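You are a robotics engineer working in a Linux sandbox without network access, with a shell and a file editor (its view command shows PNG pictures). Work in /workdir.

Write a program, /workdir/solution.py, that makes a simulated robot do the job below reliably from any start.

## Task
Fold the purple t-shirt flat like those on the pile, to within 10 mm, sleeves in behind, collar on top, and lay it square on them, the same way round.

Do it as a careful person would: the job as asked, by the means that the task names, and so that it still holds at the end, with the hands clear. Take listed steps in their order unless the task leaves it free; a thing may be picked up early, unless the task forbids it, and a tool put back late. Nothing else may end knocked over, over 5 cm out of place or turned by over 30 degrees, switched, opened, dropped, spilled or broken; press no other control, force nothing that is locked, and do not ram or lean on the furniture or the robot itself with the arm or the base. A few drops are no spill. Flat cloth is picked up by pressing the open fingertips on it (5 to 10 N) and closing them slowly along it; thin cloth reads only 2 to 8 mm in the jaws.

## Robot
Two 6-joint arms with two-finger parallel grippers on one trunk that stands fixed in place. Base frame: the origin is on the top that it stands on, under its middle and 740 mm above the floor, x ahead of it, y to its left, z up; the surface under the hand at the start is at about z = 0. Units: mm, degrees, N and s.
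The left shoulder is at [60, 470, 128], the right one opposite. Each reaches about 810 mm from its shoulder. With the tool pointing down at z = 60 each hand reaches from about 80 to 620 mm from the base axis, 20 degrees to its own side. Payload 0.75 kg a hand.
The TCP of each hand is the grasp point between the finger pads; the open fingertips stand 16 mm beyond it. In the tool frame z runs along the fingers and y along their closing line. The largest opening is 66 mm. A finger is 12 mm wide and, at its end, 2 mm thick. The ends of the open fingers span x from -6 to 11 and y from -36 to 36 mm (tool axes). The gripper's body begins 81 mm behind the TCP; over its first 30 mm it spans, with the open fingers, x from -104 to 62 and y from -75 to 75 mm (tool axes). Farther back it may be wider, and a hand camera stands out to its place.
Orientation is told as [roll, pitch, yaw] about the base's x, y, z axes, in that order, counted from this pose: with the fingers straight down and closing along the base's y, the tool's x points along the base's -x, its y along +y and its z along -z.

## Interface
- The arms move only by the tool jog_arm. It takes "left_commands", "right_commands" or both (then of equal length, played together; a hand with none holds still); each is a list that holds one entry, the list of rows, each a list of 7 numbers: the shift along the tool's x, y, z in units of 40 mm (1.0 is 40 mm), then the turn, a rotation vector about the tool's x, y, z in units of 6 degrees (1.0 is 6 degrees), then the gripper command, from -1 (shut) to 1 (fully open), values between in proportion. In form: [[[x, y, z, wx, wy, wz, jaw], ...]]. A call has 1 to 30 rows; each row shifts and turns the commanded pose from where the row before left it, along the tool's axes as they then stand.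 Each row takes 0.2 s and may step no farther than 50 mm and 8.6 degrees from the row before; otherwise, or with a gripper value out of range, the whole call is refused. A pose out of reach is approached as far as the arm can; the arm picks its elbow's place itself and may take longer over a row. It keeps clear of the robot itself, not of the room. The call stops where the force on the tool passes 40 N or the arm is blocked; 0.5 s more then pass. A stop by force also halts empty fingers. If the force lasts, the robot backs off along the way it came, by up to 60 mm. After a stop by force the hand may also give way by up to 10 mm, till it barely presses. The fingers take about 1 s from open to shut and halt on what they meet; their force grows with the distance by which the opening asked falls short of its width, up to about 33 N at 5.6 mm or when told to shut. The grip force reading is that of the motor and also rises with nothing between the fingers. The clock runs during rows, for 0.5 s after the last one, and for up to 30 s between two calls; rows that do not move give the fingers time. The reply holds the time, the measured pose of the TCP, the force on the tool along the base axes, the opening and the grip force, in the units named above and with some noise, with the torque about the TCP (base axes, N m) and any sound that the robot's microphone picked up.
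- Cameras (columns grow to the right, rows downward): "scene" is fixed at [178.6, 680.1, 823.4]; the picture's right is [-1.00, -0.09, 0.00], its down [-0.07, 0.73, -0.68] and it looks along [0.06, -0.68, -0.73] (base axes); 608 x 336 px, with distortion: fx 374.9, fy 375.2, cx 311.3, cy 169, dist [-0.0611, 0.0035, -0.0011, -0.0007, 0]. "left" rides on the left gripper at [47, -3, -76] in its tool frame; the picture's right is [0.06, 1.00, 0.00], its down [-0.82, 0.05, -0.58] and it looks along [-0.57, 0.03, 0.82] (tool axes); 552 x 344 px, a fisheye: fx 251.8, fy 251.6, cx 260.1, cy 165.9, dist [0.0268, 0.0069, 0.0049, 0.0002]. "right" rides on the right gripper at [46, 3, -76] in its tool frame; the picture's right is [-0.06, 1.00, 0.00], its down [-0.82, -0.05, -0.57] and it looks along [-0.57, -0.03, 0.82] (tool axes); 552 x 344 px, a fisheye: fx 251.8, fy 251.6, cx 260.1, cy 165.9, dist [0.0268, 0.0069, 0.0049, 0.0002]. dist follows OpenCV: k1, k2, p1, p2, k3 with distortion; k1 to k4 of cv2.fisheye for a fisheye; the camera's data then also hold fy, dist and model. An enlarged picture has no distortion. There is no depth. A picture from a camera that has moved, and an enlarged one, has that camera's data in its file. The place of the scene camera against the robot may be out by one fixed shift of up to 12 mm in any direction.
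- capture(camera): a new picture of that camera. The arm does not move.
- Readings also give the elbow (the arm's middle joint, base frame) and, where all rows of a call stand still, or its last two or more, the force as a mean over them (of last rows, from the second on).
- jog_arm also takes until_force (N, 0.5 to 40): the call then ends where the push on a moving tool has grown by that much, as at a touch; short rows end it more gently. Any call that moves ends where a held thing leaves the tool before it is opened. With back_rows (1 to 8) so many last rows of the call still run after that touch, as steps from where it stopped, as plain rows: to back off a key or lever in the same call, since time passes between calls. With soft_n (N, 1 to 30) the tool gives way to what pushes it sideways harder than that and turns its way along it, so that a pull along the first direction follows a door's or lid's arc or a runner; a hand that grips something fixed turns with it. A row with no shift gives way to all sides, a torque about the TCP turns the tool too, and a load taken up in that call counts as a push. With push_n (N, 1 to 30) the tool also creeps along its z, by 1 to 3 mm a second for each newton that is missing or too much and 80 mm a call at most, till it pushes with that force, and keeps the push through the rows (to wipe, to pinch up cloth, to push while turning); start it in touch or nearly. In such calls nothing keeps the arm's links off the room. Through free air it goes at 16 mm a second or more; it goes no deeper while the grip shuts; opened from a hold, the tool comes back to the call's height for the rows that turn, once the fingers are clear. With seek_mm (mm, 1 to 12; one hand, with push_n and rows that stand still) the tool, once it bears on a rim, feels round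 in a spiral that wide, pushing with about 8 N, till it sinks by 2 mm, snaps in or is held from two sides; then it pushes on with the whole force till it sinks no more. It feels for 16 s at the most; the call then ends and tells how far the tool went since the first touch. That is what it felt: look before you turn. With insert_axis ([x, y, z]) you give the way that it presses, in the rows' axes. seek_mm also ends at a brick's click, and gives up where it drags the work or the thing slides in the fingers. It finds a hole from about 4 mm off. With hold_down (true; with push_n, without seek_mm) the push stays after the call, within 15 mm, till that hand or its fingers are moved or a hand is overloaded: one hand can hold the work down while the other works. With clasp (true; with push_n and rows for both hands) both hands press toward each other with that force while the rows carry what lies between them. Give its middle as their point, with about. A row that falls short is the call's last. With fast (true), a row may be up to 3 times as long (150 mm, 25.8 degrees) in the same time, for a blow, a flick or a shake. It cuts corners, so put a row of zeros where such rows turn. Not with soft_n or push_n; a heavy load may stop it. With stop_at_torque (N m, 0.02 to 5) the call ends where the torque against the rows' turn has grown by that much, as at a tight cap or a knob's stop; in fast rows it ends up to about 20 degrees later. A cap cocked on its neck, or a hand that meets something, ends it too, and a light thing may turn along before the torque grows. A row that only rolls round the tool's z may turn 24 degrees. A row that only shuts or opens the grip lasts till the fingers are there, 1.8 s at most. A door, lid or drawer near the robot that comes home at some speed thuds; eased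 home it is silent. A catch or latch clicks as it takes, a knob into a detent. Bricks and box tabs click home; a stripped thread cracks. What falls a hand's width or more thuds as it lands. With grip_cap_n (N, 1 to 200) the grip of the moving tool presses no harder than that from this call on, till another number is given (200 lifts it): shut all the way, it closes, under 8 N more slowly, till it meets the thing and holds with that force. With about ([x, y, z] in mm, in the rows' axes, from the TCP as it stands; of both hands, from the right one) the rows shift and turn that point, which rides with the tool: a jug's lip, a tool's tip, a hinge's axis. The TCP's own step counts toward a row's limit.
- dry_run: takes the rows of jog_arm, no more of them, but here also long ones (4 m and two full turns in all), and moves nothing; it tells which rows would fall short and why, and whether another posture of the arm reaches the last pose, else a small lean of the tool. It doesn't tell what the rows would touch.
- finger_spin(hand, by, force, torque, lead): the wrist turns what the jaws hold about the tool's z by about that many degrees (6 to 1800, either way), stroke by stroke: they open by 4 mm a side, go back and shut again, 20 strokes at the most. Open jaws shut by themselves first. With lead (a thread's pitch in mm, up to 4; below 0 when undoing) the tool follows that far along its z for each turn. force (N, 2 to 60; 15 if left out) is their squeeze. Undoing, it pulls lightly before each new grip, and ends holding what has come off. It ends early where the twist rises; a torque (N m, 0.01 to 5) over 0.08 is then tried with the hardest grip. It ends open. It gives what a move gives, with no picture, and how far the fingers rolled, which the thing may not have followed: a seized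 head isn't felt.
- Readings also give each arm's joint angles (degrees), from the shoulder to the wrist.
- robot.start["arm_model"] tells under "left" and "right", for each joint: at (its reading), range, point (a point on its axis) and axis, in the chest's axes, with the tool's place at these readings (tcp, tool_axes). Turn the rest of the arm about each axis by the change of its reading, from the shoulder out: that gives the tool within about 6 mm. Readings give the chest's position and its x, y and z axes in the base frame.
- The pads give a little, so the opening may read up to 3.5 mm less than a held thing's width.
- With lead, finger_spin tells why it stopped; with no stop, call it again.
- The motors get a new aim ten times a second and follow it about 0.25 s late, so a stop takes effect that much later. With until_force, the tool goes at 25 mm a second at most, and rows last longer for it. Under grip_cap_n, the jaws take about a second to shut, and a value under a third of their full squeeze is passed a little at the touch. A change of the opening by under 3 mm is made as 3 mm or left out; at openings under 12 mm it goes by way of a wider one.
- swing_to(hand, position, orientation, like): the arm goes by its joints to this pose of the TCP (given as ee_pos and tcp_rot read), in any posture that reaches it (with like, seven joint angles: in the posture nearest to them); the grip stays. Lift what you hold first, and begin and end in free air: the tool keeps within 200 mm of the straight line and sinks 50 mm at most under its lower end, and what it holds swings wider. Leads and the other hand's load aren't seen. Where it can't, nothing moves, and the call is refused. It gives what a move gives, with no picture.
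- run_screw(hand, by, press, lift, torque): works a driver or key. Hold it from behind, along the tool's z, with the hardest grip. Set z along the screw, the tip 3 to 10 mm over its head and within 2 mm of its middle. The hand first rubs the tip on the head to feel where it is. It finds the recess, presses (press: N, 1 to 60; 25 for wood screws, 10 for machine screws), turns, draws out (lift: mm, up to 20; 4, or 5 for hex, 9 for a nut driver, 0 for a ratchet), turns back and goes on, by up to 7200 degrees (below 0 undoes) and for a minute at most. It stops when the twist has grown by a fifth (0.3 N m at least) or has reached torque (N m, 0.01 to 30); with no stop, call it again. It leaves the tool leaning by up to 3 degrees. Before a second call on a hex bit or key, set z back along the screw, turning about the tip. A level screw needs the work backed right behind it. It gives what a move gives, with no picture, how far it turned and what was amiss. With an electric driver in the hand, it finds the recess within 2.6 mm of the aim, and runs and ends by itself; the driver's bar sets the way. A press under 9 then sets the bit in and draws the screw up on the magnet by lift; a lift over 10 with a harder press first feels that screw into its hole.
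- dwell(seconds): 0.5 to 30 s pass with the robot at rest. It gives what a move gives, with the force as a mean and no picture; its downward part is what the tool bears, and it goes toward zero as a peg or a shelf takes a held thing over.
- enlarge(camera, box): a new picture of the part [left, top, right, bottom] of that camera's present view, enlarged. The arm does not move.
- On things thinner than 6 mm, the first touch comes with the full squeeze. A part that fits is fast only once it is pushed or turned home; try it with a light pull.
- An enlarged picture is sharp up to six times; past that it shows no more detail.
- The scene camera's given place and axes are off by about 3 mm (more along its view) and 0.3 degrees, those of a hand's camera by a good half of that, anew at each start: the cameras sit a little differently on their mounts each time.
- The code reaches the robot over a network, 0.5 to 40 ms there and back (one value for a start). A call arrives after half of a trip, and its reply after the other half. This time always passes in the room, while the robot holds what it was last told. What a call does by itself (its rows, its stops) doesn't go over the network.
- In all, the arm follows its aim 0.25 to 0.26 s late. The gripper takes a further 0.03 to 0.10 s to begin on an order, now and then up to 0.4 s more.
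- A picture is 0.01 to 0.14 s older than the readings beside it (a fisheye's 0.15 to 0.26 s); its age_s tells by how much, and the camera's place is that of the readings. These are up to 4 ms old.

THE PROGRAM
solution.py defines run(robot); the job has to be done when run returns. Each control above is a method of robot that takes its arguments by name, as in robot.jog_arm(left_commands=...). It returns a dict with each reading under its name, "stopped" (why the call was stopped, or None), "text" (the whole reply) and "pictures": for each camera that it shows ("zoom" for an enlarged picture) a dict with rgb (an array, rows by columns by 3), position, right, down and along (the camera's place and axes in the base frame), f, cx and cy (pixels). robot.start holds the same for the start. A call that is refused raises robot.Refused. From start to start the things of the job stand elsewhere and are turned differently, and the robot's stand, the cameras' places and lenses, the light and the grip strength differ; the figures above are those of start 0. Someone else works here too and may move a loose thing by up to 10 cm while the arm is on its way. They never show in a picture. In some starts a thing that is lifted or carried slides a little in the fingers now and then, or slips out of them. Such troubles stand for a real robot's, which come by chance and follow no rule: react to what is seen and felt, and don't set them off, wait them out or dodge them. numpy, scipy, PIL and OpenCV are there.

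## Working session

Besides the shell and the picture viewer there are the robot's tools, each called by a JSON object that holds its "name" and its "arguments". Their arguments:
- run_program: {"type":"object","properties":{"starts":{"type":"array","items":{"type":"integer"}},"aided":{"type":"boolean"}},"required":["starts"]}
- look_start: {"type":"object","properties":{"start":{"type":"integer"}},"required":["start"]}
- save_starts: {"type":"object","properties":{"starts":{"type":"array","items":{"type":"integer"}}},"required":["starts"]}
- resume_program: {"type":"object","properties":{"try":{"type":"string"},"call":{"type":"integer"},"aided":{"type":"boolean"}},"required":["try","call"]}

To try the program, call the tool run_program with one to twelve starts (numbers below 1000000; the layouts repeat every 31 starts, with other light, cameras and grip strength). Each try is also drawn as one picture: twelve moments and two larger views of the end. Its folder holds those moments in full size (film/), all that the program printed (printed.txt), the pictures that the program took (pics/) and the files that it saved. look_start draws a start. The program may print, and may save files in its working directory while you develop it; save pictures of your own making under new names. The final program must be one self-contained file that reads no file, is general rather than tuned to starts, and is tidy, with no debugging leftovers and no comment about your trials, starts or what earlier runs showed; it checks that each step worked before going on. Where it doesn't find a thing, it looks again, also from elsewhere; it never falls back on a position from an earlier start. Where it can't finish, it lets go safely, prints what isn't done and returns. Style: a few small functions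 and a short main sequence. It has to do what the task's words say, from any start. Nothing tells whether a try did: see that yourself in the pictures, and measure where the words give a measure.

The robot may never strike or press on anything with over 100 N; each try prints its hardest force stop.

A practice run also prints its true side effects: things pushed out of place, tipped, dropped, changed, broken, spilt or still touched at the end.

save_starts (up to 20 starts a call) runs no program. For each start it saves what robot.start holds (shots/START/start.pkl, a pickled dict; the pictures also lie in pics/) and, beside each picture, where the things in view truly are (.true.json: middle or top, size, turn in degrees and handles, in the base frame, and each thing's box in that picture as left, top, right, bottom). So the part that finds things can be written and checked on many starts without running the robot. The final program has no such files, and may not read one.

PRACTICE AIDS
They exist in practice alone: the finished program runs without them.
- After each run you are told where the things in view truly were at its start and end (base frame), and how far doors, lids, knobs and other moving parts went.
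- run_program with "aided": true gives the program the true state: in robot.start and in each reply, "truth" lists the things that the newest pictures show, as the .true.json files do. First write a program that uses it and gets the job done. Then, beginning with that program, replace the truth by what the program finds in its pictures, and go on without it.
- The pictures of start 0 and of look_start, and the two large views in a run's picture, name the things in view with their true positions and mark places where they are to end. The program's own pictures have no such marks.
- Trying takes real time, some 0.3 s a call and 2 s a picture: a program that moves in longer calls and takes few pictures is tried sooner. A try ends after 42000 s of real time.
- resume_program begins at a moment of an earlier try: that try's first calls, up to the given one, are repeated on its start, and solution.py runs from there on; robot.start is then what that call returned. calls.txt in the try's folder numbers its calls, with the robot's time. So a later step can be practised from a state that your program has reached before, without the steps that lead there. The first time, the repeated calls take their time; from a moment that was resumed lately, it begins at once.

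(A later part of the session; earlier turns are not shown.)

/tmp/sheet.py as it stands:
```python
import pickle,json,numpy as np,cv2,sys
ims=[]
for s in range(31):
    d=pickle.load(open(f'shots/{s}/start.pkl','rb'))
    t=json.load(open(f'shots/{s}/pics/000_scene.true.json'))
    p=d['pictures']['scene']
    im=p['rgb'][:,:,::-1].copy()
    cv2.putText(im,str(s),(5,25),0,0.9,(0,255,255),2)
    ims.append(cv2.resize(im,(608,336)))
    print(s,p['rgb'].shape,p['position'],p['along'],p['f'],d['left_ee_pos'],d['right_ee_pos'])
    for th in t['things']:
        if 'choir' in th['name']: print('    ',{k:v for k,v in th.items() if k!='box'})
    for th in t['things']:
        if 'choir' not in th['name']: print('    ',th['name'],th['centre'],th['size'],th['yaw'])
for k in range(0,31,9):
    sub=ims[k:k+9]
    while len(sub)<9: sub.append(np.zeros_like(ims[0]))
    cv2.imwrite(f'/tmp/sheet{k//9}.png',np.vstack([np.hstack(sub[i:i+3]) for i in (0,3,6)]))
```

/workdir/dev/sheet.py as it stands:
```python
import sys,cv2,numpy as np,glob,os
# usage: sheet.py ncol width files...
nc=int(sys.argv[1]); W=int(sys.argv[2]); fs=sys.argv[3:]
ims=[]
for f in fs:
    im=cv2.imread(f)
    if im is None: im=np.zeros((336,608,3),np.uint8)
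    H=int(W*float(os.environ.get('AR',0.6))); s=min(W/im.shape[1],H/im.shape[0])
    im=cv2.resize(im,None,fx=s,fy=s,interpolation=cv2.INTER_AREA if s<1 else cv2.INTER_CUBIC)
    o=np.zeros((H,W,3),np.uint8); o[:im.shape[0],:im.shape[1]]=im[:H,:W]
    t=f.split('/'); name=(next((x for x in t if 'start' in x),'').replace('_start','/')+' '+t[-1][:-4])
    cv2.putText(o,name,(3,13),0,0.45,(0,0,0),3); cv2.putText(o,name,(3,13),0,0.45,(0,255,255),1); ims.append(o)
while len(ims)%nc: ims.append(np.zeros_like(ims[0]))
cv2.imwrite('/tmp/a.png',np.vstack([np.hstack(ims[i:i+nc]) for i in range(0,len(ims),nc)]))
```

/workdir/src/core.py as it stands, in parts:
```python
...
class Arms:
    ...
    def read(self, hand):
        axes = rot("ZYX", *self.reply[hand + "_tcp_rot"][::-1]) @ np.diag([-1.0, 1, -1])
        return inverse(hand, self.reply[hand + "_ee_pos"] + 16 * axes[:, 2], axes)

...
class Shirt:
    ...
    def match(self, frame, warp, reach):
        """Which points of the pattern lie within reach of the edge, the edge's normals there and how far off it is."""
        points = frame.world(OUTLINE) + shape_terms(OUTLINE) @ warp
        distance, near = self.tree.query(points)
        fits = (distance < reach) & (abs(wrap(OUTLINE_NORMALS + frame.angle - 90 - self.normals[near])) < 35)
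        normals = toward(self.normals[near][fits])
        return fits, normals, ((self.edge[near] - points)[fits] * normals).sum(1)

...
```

View /tmp/b.png

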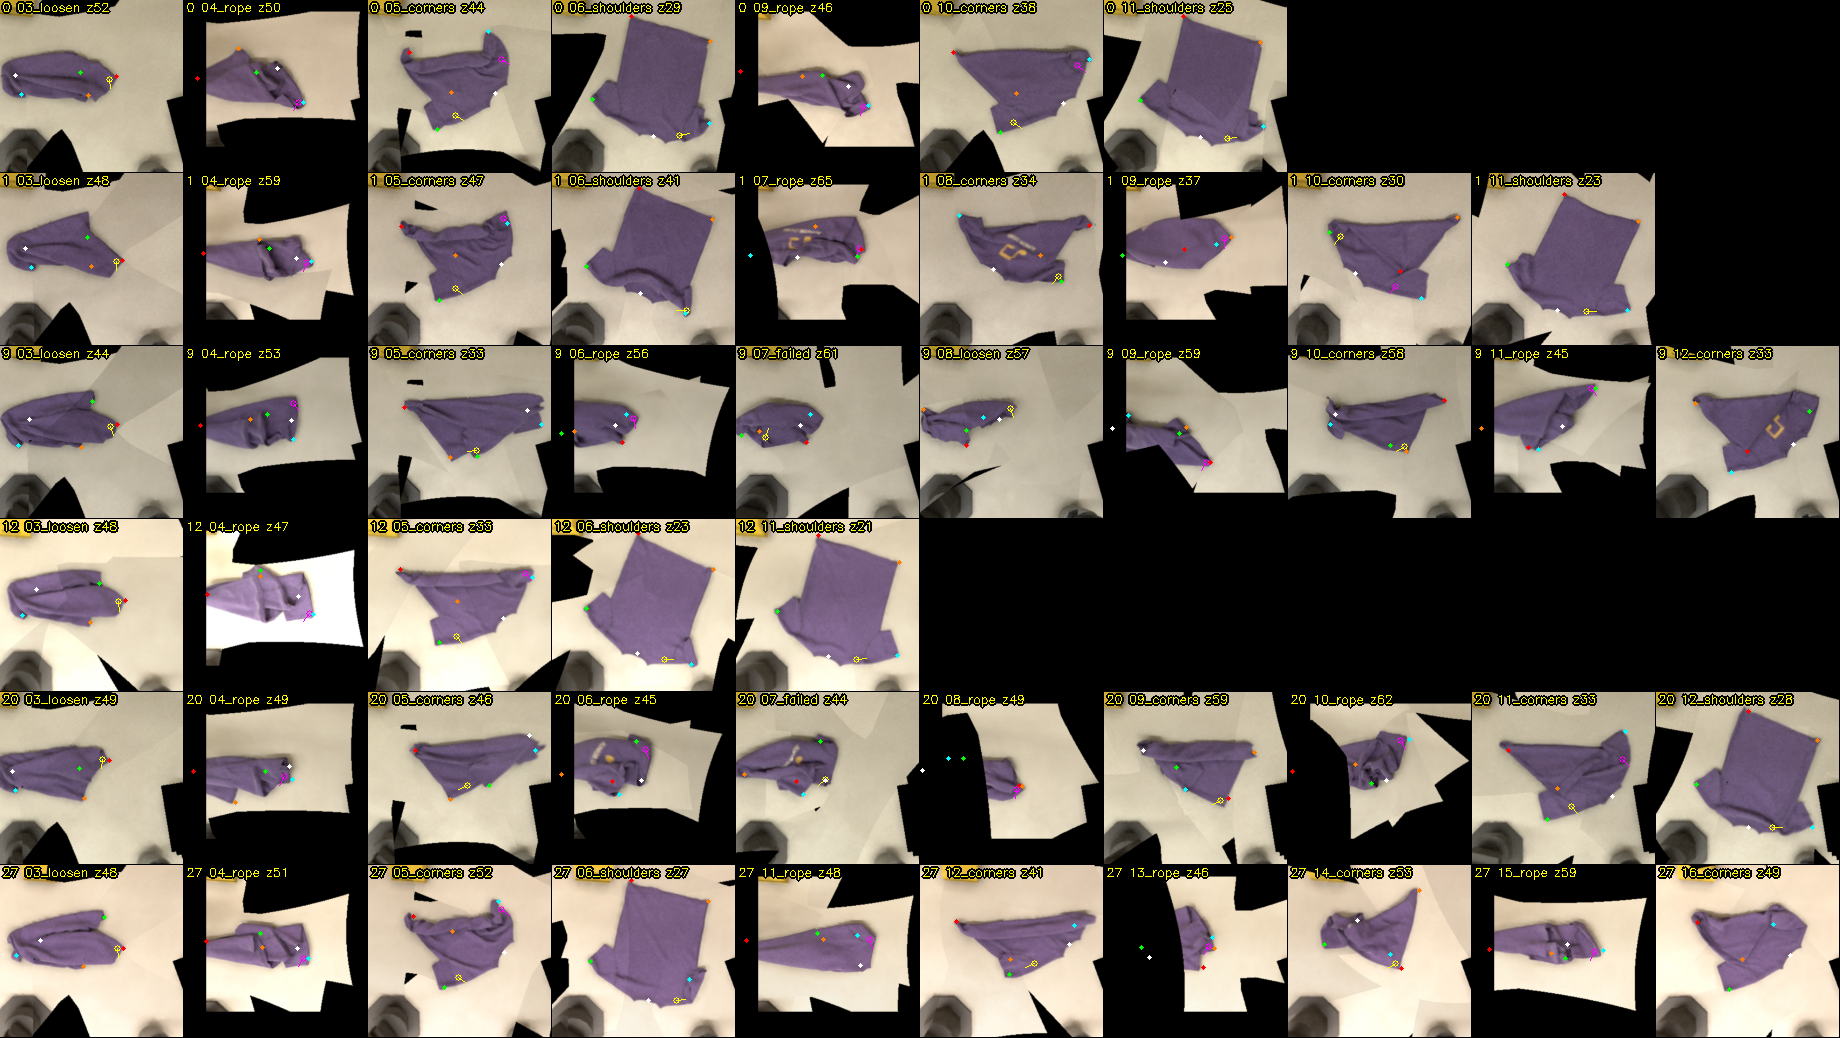

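View /tmp/a.png

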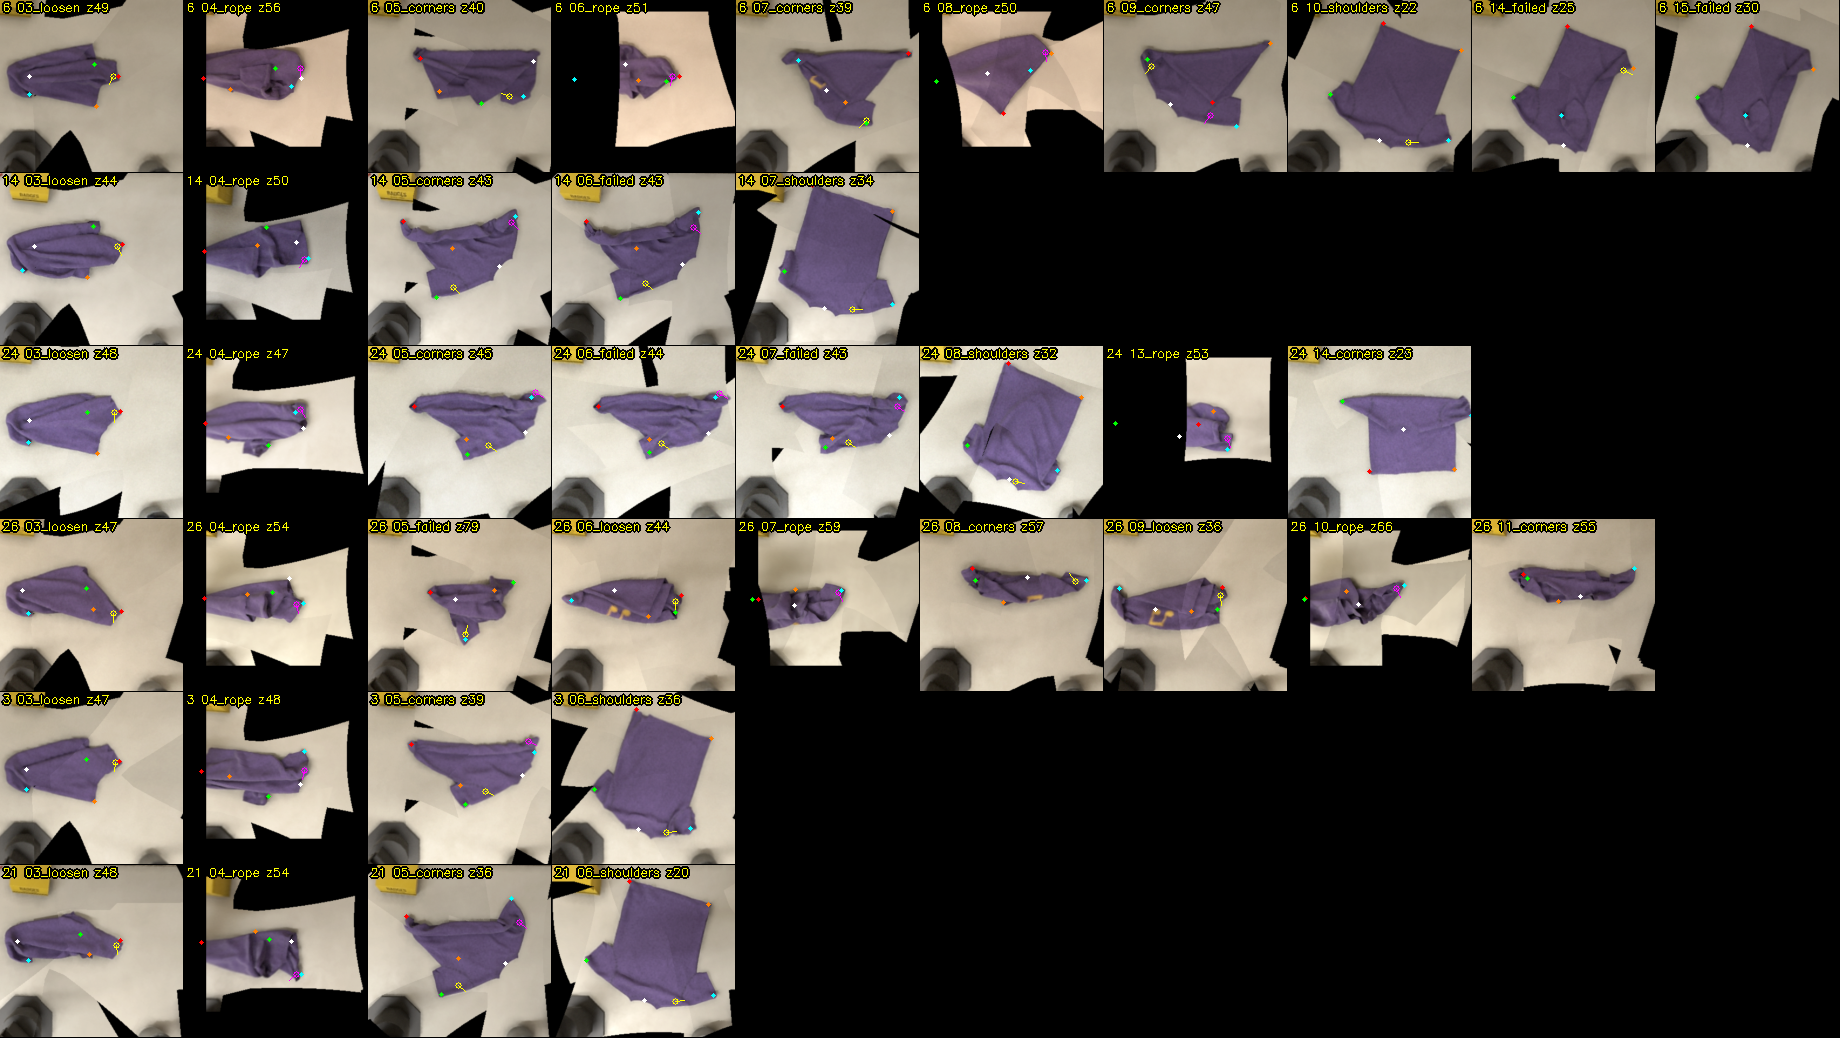

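```bash
cd /workdir/dev; ROW=1 python charts.py 016 0.42 7 60,420,-90,500 '0:shoulders|smooth|slide|pull|sweep' '1:shoulders|smooth|slide|pull|sweep' '12:shoulders|smooth|slide|pull|sweep' '27:shoulders|smooth|slide|pull|sweep' '14:shoulders|smooth|slide|pull|sweep' '24:shoulders|smooth|slide|pull|sweep' '3:shoulders|smooth|slide|pull|sweep' '20:shoulders|smooth|slide|pull|sweep' '6:shoulders|smooth|slide|pull|sweep' '21:shoulders|smooth|slide|pull|sweep'; cd ../runs; for s in 0 1 12 27 14; do grep -A1 -E "== chart .*(shoulders|smooth|slide|pull|sweep)" 016_start$s/log.txt | grep -v "^--" | paste - - | sed -E 's/after call.*shirt [0-9]//' | cut -c9-170 | sed "s/^/$s/"; done
```

```text
0 06_shoulders  [536.1 125.2] angle 171 shear 6 area 131756.0 neck 0.97 sh 0.92 1.00 hem 1.00 sides 1.00 1.00 all 0.82 sleeves 0.12 0.82 False
0 07_smooth  [526.5 120.6] angle 170 shear 6 area 135440.0 neck 1.00 sh 0.83 1.00 hem 1.00 sides 1.00 1.00 all 0.91 sleeves 0.65 0.85 False
0 08_smooth  [523.5 125.3] angle 169 shear 4 area 138176.0 neck 0.50 sh 1.00 1.00 hem 1.00 sides 1.00 1.00 all 0.89 sleeves 0.71 1.00 False
0 11_shoulders  [525.1 120.1] angle 168 shear 5 area 134376.0 neck 1.00 sh 1.00 1.00 hem 0.94 sides 1.00 1.00 all 0.87 sleeves 0.47 0.71 False
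0 12_smooth  [521.4 120.4] angle 168 shear 5 area 136068.0 neck 1.00 sh 1.00 1.00 hem 1.00 sides 1.00 1.00 all 0.90 sleeves 0.50 0.85 False
0 13_smooth  [518.6 124.5] angle 167 shear 3 area 138576.0 neck 0.67 sh 1.00 1.00 hem 0.98 sides 1.00 1.00 all 0.89 sleeves 0.56 1.00 False
0 14_slideR  [519.  124.3] angle 168 shear 3 area 138848.0 neck 1.00 sh 1.00 1.00 hem 1.00 sides 1.00 1.00 all 0.96 sleeves 0.79 1.00 False
1 06_shoulders  [529.3 106.4] angle 161 shear -4 area 121796.0 neck 0.37 sh 0.42 0.33 hem 0.94 sides 1.00 1.00 all 0.71 sleeves 0.00 1.00 False
1 11_shoulders  [502.1  81.6] angle 156 shear -4 area 135632.0 neck 1.00 sh 1.00 1.00 hem 0.94 sides 1.00 1.00 all 0.94 sleeves 1.00 0.68 False
1 12_smooth  [496.7  83. ] angle 157 shear -3 area 137208.0 neck 0.93 sh 1.00 1.00 hem 0.96 sides 1.00 1.00 all 0.96 sleeves 1.00 0.85 False
1 13_smooth  [493.3  84.9] angle 156 shear -4 area 138160.0 neck 1.00 sh 1.00 1.00 hem 0.98 sides 1.00 1.00 all 0.96 sleeves 0.94 0.79 False
12 06_shoulders  [513.3 108.6] angle 160 shear 3 area 135488.0 neck 1.00 sh 1.00 1.00 hem 0.98 sides 0.97 1.00 all 0.87 sleeves 0.09 1.00 False
12 07_smooth  [512.5 107. ] angle 160 shear 4 area 137632.0 neck 1.00 sh 1.00 1.00 hem 1.00 sides 1.00 1.00 all 0.90 sleeves 0.26 1.00 False
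12 08_smooth  [504.9 110.1] angle 159 shear 3 area 138188.0 neck 0.93 sh 1.00 1.00 hem 0.98 sides 1.00 1.00 all 0.87 sleeves 0.18 0.94 False
12 09_slideR  [503.4 112.6] angle 164 shear 3 area 137864.0 neck 1.00 sh 1.00 1.00 hem 1.00 sides 1.00 1.00 all 0.86 sleeves 0.09 0.88 False
12 10_pullR  [503.2 114.3] angle 169 shear 4 area 137000.0 neck 0.97 sh 1.00 1.00 hem 1.00 sides 1.00 1.00 all 0.88 sleeves 0.21 1.00 False
12 11_shoulders  [526.6 111.9] angle 165 shear 3 area 140420.0 neck 1.00 sh 1.00 1.00 hem 1.00 sides 1.00 1.00 all 0.94 sleeves 1.00 0.68 False
12 12_smooth  [513.2 106.3] angle 164 shear 4 area 141228.0 neck 0.93 sh 1.00 1.00 hem 1.00 sides 1.00 1.00 all 0.98 sleeves 1.00 0.94 False
12 13_smooth  [508.9 111. ] angle 165 shear 2 area 142676.0 neck 1.00 sh 1.00 1.00 hem 0.98 sides 0.97 0.97 all 0.93 sleeves 1.00 0.62 False
12 14_slideL  [509.6 111.5] angle 165 shear 3 area 143512.0 neck 1.00 sh 1.00 1.00 hem 1.00 sides 0.97 0.97 all 0.96 sleeves 1.00 0.85 False
27 06_shoulders  [539.5 131.8] angle 170 shear 3 area 134832.0 neck 1.00 sh 1.00 1.00 hem 1.00 sides 1.00 1.00 all 0.87 sleeves 0.09 1.00 False
27 07_smooth  [533.1 132.7] angle 170 shear 5 area 135824.0 neck 0.97 sh 1.00 1.00 hem 1.00 sides 1.00 1.00 all 0.86 sleeves 0.06 1.00 False
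27 08_smooth  [531.9 132.5] angle 170 shear 3 area 137896.0 neck 1.00 sh 1.00 1.00 hem 1.00 sides 1.00 1.00 all 0.86 sleeves 0.06 0.94 False
27 09_pullR  [532.3 133.9] angle 172 shear 3 area 137556.0 neck 1.00 sh 1.00 1.00 hem 1.00 sides 0.97 1.00 all 0.89 sleeves 0.21 1.00 False
27 10_sweepR  [523.8 132.7] angle -173 shear 3 area 129120.0 neck 0.80 sh 0.00 1.00 hem 0.98 sides 1.00 1.00 all 0.80 sleeves 0.21 1.00 False
14 07_shoulders  [546.  125.5] angle 165 shear 3 area 141240.0 neck 1.00 sh 1.00 1.00 hem 1.00 sides 0.89 1.00 all 0.85 sleeves 1.00 0.00 False
14 08_smooth  [532.8 122.3] angle 165 shear 3 area 141476.0 neck 0.93 sh 1.00 1.00 hem 1.00 sides 1.00 1.00 all 0.86 sleeves 0.97 0.06 False
14 09_smooth  [528.2 126.4] angle 164 shear 2 area 143056.0 neck 1.00 sh 1.00 1.00 hem 1.00 sides 1.00 1.00 all 0.88 sleeves 1.00 0.03 False
14 10_sweepL  [525.9 124.8] angle 153 shear 3 area 143188.0 neck 0.93 sh 1.00 1.00 hem 0.98 sides 1.00 1.00 all 0.88 sleeves 1.00 0.26 False
14 11_slideL  [527.2 122. ] angle 148 shear 2 area 143496.0 neck 0.97 sh 1.00 1.00 hem 0.98 sides 1.00 1.00 all 0.90 sleeves 1.00 0.35 False
```

View /tmp/a.png

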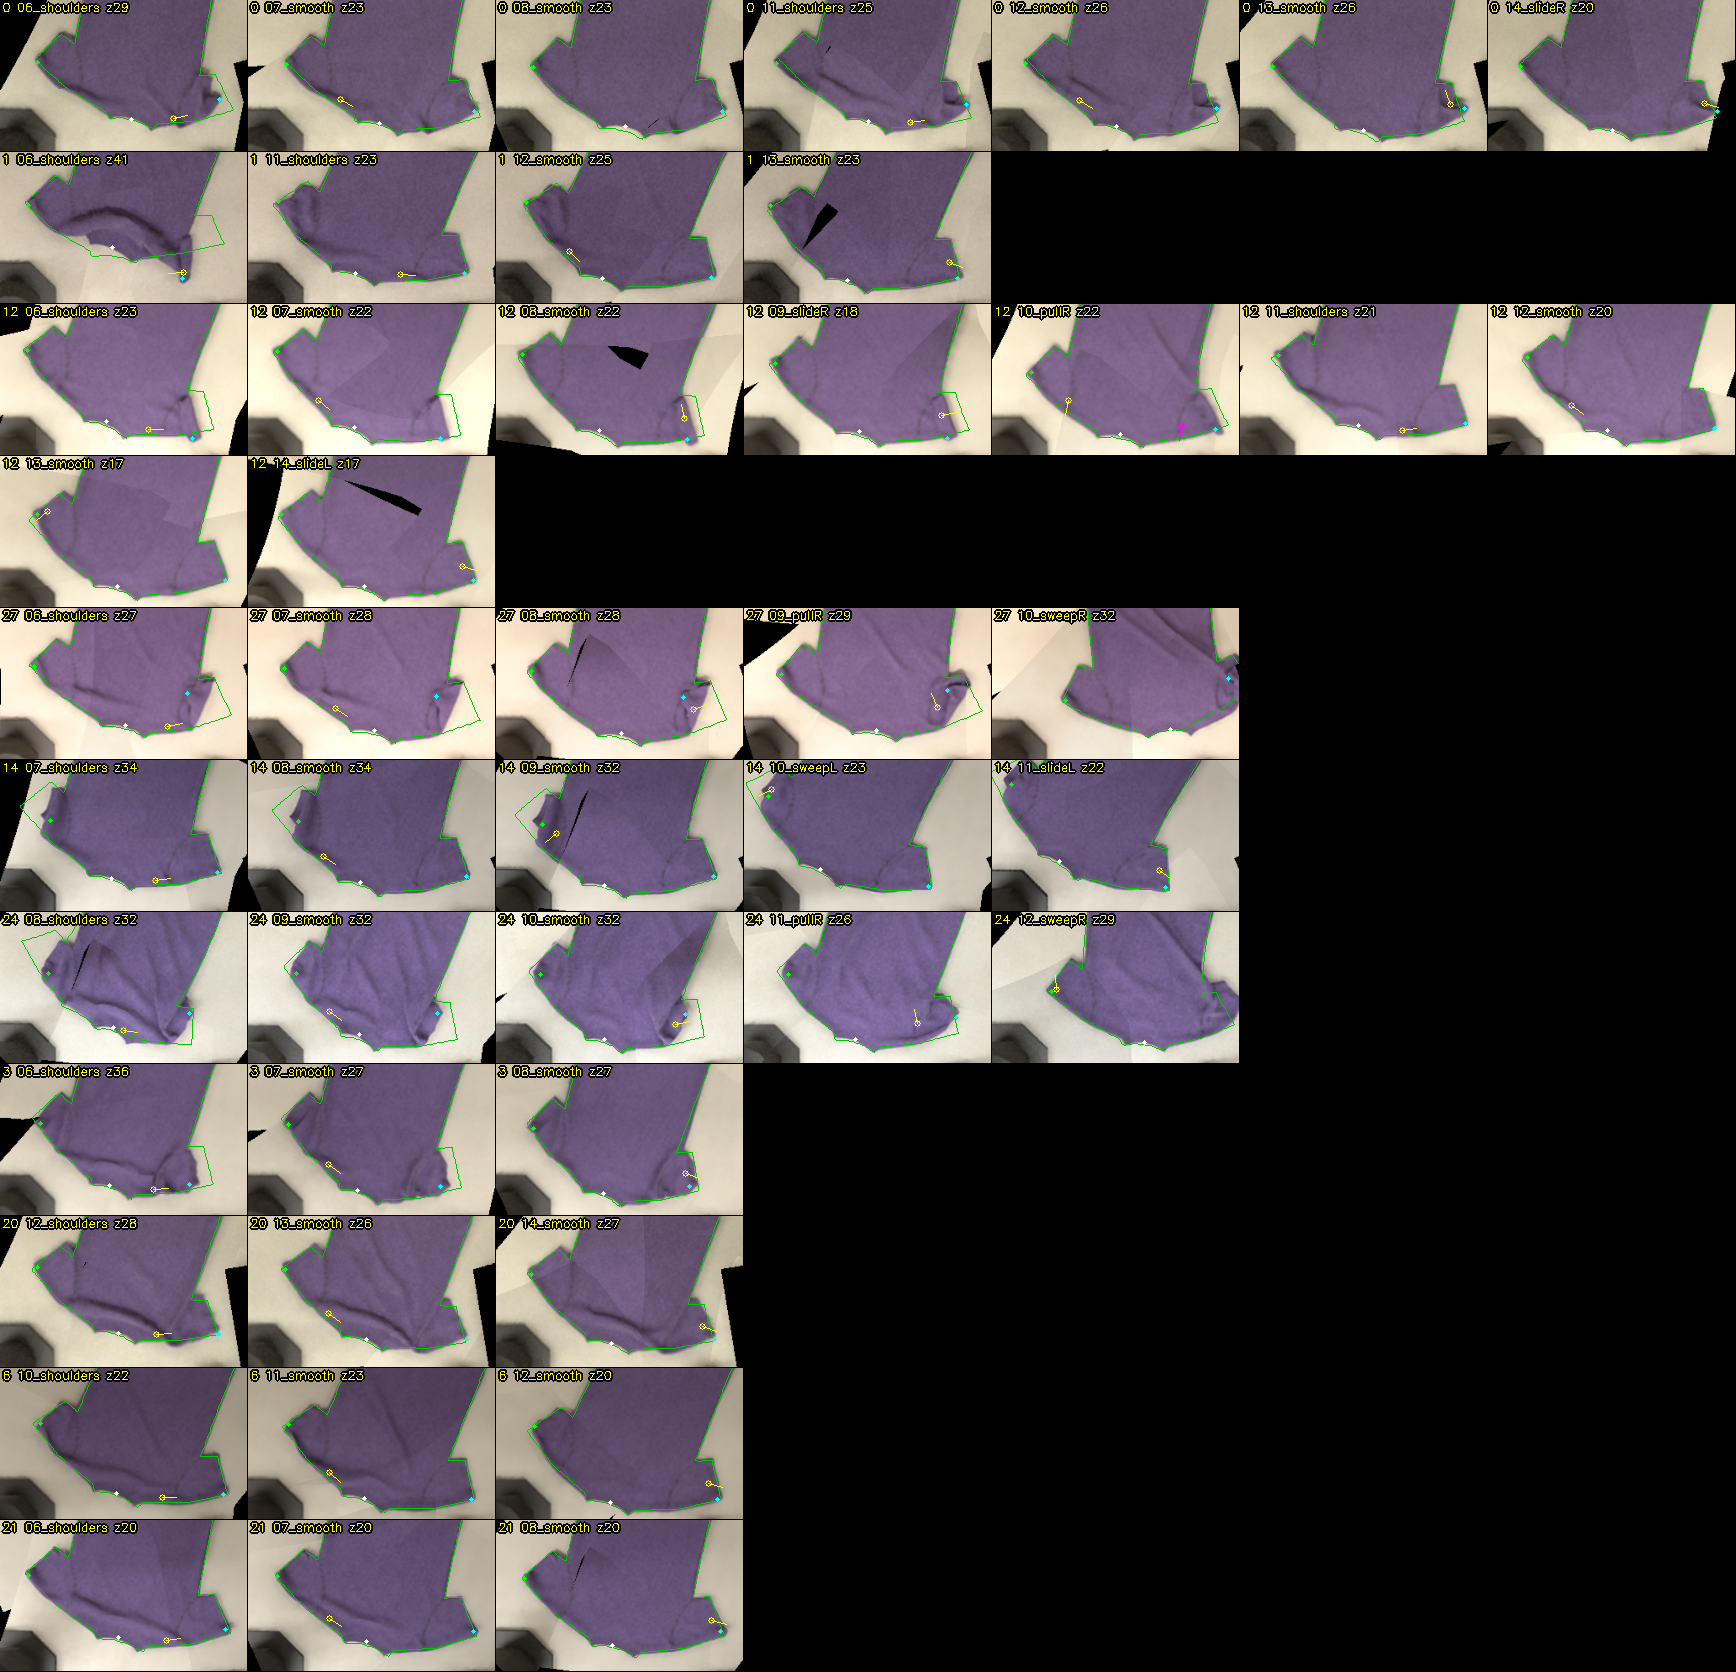

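```bash
cd /workdir/runs; ls -d 01[1234]*/c*end* 2>/dev/null | tr '\n' ' '; cd ../dev; A=""; for f in $(ls -d ../runs/01[1234]*/ ); do b=$(basename $f); if ls $f/c*_end.pkl >/dev/null 2>&1; then A="$A ${b%%_start*}/${b##*_start}:end"; fi; done; echo $A; PILE=1 NOL=1 NOG=1 python charts.py 012 0.9 6 c160 $A
```

```text
011_start0/c20_end.pkl 011_start20/c14_end.pkl 011_start26/c16_end.pkl 011_start27/c15_end.pkl 011_start28/c14_end.pkl 011_start30/c15_end.pkl 012_start20/c08_end.pkl 014_start30/c11_end.pkl 011/0:end 011/20:end 011/26:end 011/27:end 011/28:end 011/30:end 012/20:end 014/30:end
```

View /tmp/a.png

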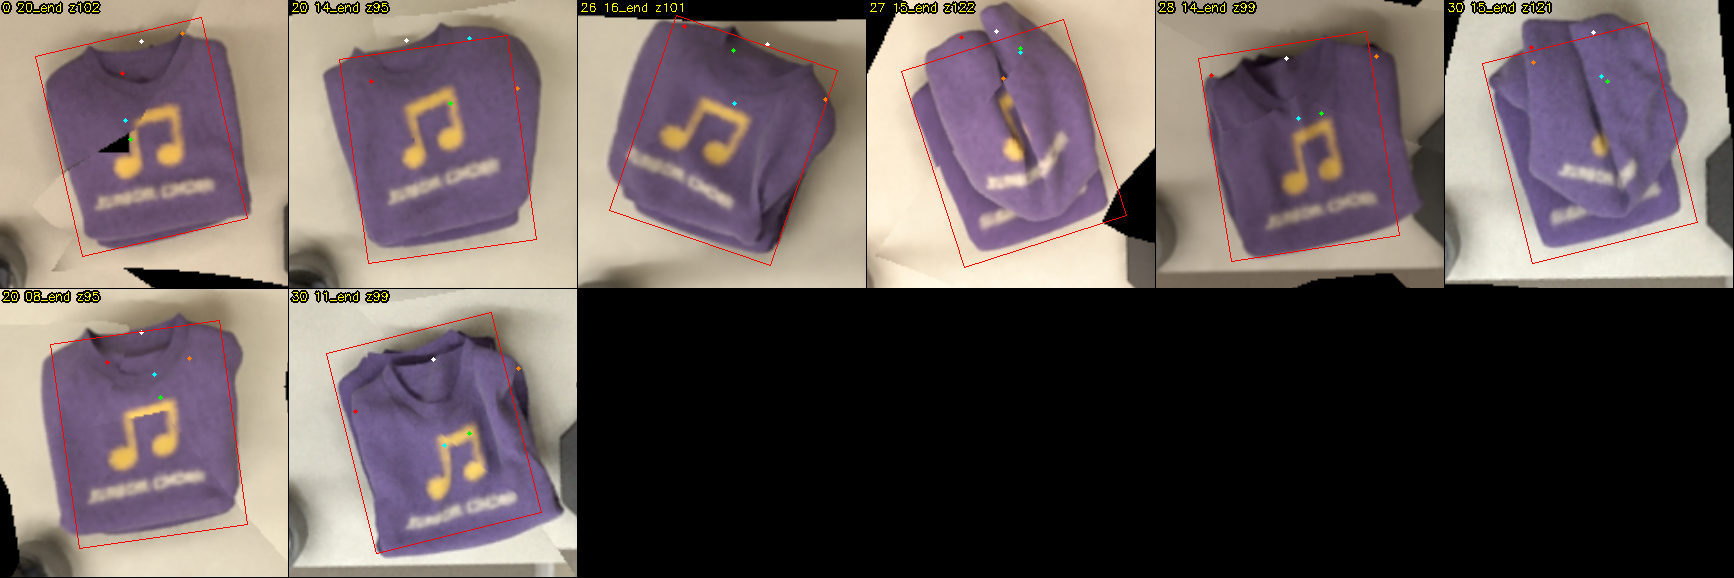

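```bash
cd /workdir/runs; python - <<'E'
import re,collections
for s in (0,20):
    L=open(f'016_start{s}/log.txt').read().split('\n'); print(L[0],[l for l in L if l.startswith('END')])
    d=collections.defaultdict(lambda:[0,0,0])
    for l in L:
        m=re.match(r'#(\d+) (\S+) t=\S+ dt=(\S+) real=(\d+)',l)
        if m:
            k='<'.join(m[2].split('<')[:2]); d[k][0]+=1; d[k][1]+=float(m[3]); d[k][2]+=float(m[4])
    for k,v in sorted(d.items(),key=lambda kv:-kv[1][2])[:12]: print('  ',k,v[0],round(v[1]),v[2])
    print('  total',[round(sum(v[i] for v in d.values())) for i in range(3)])
E
grep -n -A14 "== chart 20_pile" 016_start0/log.txt | cut -c1-260 | tail -13; nproc; python -c "import mujoco" 
```

```text
Sat Jan  2 04:14:19 2027 ['END Sat Jan  2 05:02:28 2027']
   pinch<carry 10 26 385.0
   carry<drag_out 6 25 369.0
   follow<stretch 13 23 321.0
   touch<pinch 32 103 300.0
   rise<release 12 27 276.0
   take<cover 60 175 263.0
   follow<lay 4 16 205.0
   pinch<lay_by_corners 2 12 173.0
   carry<flip 5 11 123.0
   carry<put_on_pile 2 9 114.0
   rise<slide 5 10 91.0
   pinch<take 2 4 60.0
  total [195, 582, 2778]
Sat Jan  2 04:14:07 2027 ['END Sat Jan  2 05:08:49 2027']
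   carry<drag_out 10 42 572.0
   pinch<carry 12 35 440.0
   take<cover 54 162 424.0
   touch<pinch 33 102 402.0
   follow<stretch 14 23 322.0
   rise<release 11 24 236.0
   follow<lay 4 13 183.0
   pinch<lay_by_corners 3 11 177.0
   recover< 2 9 88.0
   carry<flip 5 10 85.0
   carry<put_on_pile 1 6 60.0
   follow<recover 1 6 47.0
  total [183, 549, 3181]
296-#276 touch<pinch<carry<put_on_pile t=491.0 dt=4.3 real=4 | l p=[160, 276, 57] F=[0, 0, 2] gap=64.0 | r p=[132, 152, 48] F=[1, 1, 1] gap=65.8
297-#277 touch<pinch<carry<put_on_pile t=492.1 dt=1.1 real=13 | l p=[158, 275, 24] F=[1, 0, 5] gap=64.0 | r p=[132, 155, 24] F=[-1, 1, 4] gap=65.8
298-lag {'left': array([ 1.6, -1.6,  1.4]), 'right': array([2. , 1.6, 3.4])}
299-#278 pinch<carry<put_on_pile<transfer t=494.3 dt=2.2 real=41 | l p=[182, 258, 21] F=[-6, 6, 23] gap=4.2 | r p=[153, 156, 22] F=[-2, 6, 9] gap=6.3
300-   snap pinch left 279
301-   snap pinch right 280
302-#281 carry<put_on_pile<transfer t=499.9 dt=5.6 real=76 | l p=[233, -112, 90] F=[-3, 7, 0] gap=3.8 | r p=[254, -229, 93] F=[-5, -1, 1] gap=5.9
303-   snap laid scene 282
304-   snap held left 283
305-   snap held right 284
306-#285 rise<release<put_on_pile<transfer t=502.3 dt=2.4 real=26 | l p=[253, -108, 202] F=[-1, -1, -1] gap=30.4 | r p=[288, -223, 210] F=[0, 0, -3] gap=30.1
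307-#286 take<cover<pile_chart<show_end t=506.3 dt=4.0 real=8 | l p=[294, 507, 307] F=[3, 0, 2] gap=30.4 | r p=[260, -164, 289] F=[1, 1, -3] gap=64.0
308-#288 take<cover<pile_chart<show_end t=507.9 dt=1.6 real=1 | r p=[228, -287, 297] F=[0, 2, 2] gap=64.0
2
```

```bash
cd /workdir/dev; head -30 snaps.py; python snaps.py 016 4 440 '20:20_pile' '0:20_pile' '20:21_end::side' '12:21_end::side' | tail -3; grep -c "snap side" ../runs/01[1-4]*/log.txt | grep -v ":0"
```

```text
"""snaps.py RUN ncol W start:chartregex[:cam[:tag]] ... : snaps taken after that chart"""
import sys,re,glob,os
run,nc,W=sys.argv[1:4]; out=[]
for a in sys.argv[4:]:
    s,pat,cam,tag=(a.split(':')+['.','.'])[:4]; r=run
    if '/' in s: r,s=s.split('/')
    d=f'/workdir/runs/{r}_start{s}'; files=sorted(f for f in glob.glob(d+'/pics/*.png') if '000_' not in f)
    log=open(d+'/log.txt').read(); jogs={int(x) for x in re.findall(r'^#(\d+) ',log,re.M)}
    caps=[n for n in range(1,2000) if n not in jogs]
    for part in log.split('== chart ')[1:]:
        if re.search(pat,part.split()[0]):
            out+=[files[caps.index(int(n))] for t,c,n in re.findall(r'snap (\w+) (\w+) (\d+)',part) if re.search(cam,c) and re.search(tag,t)]
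os.system(f'python /workdir/dev/sheet.py {nc} {W} '+' '.join(out))
../runs/011_start0/log.txt:2
../runs/011_start20/log.txt:2
../runs/011_start26/log.txt:2
../runs/011_start27/log.txt:2
../runs/011_start28/log.txt:2
../runs/011_start30/log.txt:2
../runs/012_start20/log.txt:2
../runs/014_start30/log.txt:2
```

View /tmp/a.png

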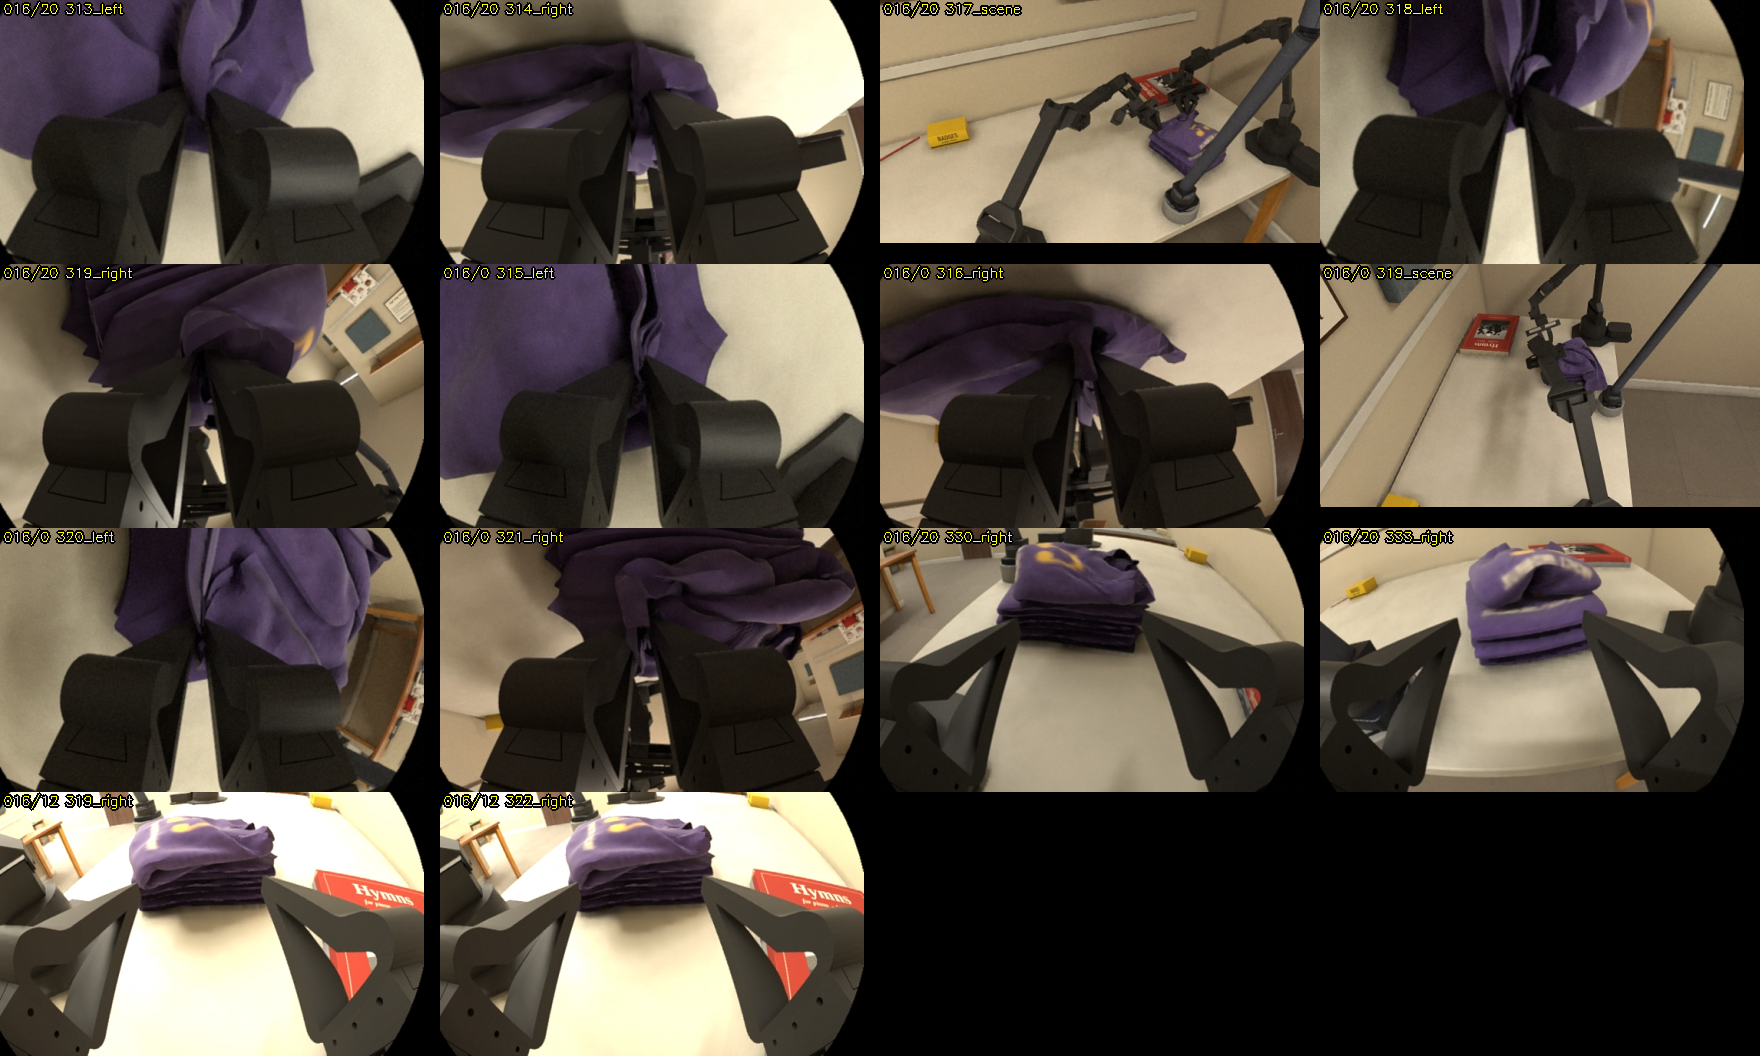

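```bash
cd /workdir/dev; python snaps.py 012 4 440 '012/20:end::side' '014/30:end::side' '011/0:end::side' '011/20:end::side' '011/28:end::side' '011/26:end::side'| tail -3; grep -n -A32 "def fold_half" ../src/job5.py | cut -c1-220; grep -n -A24 "def transfer" ../src/job5.py | cut -c1-220
```

```text
316:    def fold_half(self, shirt):
317-        left, right = shirt.covered(np.arange(-130, 131), [35])[[-1, 0], 0]
318-        half, moves = max(40, (left - right) / 2 - 20), {}
319-        for hand in HANDS:
320-            u = (left + right) / 2 + SIDE[hand] * half
321-            end = shirt.covered([u], np.arange(-30, 100))[0, 1]
322-            moves[hand] = self.arc(shirt.place([u, end + 30]), shirt.place([SIDE[hand] * (half + 4), V["hem"] - end - 30]), shirt.course([0, 100], [0, 0]),
323-                                   V["top"], 22, V["lean"], opening=44, slack=0.5, level=2)
324-        self.flip(moves, 8)
325-        return self.look(shirt.place(grid([-130, 0, 130], [170, 320, 470])), "half", 8, shirt)
326-
327-    def transfer(self, shirt):
328-        frame, size = rectangle(shirt.points, shirt.course([0, 215], [0, 425]))
329-        print("package", frame, size)  # DBG
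330-        self.measure_pile(np.append(self.arms.pile.origin, self.arms.pile_top - 3))
331-        pile, top, inset, how = self.arms.pile, self.arms.pile_top, V["inset"], V["transfer"]
332-        local, width, sense = frame.local(shirt.points), {"two": 140, "one": 0, "loop": 130}[how], 1 if how == "loop" else -1
333-        end = np.mean([(sense * local[abs(local[:, 0] - u * width / 2) < 8, 1]).max() for u in (-1, 1)]) - inset
334-        length = size[1] / 2 + end
335-        way = [(-25, length + 35), (-18, length + 8), (30, length - 22), (95, length - 68), (length - 45, 72), (length - 15, 34), (length, 16)]
336-        paths = abreast([waypoint(frame, sense * end, 0, width), waypoint(frame, sense * 35, length - 45, width), waypoint(frame, 0, length + top + 35, width)]
337-                        + [waypoint(pile, sense * (along - size[1] / 2), top + z, width + 6 * (width > 0)) for along, z in way])
338-        direction = pile.angle + 90 - 90 * sense
339-        self.hands.carry({h: Move(frame.world([SIDE[h] * width / 2, sense * end]), frame.angle + 90 - 90 * sense, paths[h], opening=inset + 18, slack=0.5, level=5,
340-                                  lean=-V["tlean"] * toward(direction)) for h in (HANDS if width else ["right"])})
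341-        snap("laid", "scene")  # DBG
342-        self.hands.release(direction, 12, exact=True)
343-        self.show_end("end")
344-
345-    def show_end(self, name):
346-        pile, top = self.arms.pile, self.arms.pile_top
347-        show(self.pile_chart(pile.origin, top)(top + 10), name, lines=[pile.world(self.arms.pile_size / 2 * [[1, 1], [1, -1], [-1, -1], [-1, 1]])])  # DBG
348-        save(self)  # DBG
327:    def transfer(self, shirt):
328-        frame, size = rectangle(shirt.points, shirt.course([0, 215], [0, 425]))
329-        print("package", frame, size)  # DBG
330-        self.measure_pile(np.append(self.arms.pile.origin, self.arms.pile_top - 3))
331-        pile, top, inset, how = self.arms.pile, self.arms.pile_top, V["inset"], V["transfer"]
332-        local, width, sense = frame.local(shirt.points), {"two": 140, "one": 0, "loop": 130}[how], 1 if how == "loop" else -1
333-        end = np.mean([(sense * local[abs(local[:, 0] - u * width / 2) < 8, 1]).max() for u in (-1, 1)]) - inset
334-        length = size[1] / 2 + end
335-        way = [(-25, length + 35), (-18, length + 8), (30, length - 22), (95, length - 68), (length - 45, 72), (length - 15, 34), (length, 16)]
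336-        paths = abreast([waypoint(frame, sense * end, 0, width), waypoint(frame, sense * 35, length - 45, width), waypoint(frame, 0, length + top + 35, width)]
337-                        + [waypoint(pile, sense * (along - size[1] / 2), top + z, width + 6 * (width > 0)) for along, z in way])
338-        direction = pile.angle + 90 - 90 * sense
339-        self.hands.carry({h: Move(frame.world([SIDE[h] * width / 2, sense * end]), frame.angle + 90 - 90 * sense, paths[h], opening=inset + 18, slack=0.5, level=5,
340-                                  lean=-V["tlean"] * toward(direction)) for h in (HANDS if width else ["right"])})
341-        snap("laid", "scene")  # DBG
342-        self.hands.release(direction, 12, exact=True)
343-        self.show_end("end")
344-
345-    def show_end(self, name):
346-        pile, top = self.arms.pile, self.arms.pile_top
347-        show(self.pile_chart(pile.origin, top)(top + 10), name, lines=[pile.world(self.arms.pile_size / 2 * [[1, 1], [1, -1], [-1, -1], [-1, 1]])])  # DBG
348-        save(self)  # DBG
349-        side_views(self, pile.origin, top + 10, "side")  # DBG
350-
351-
```

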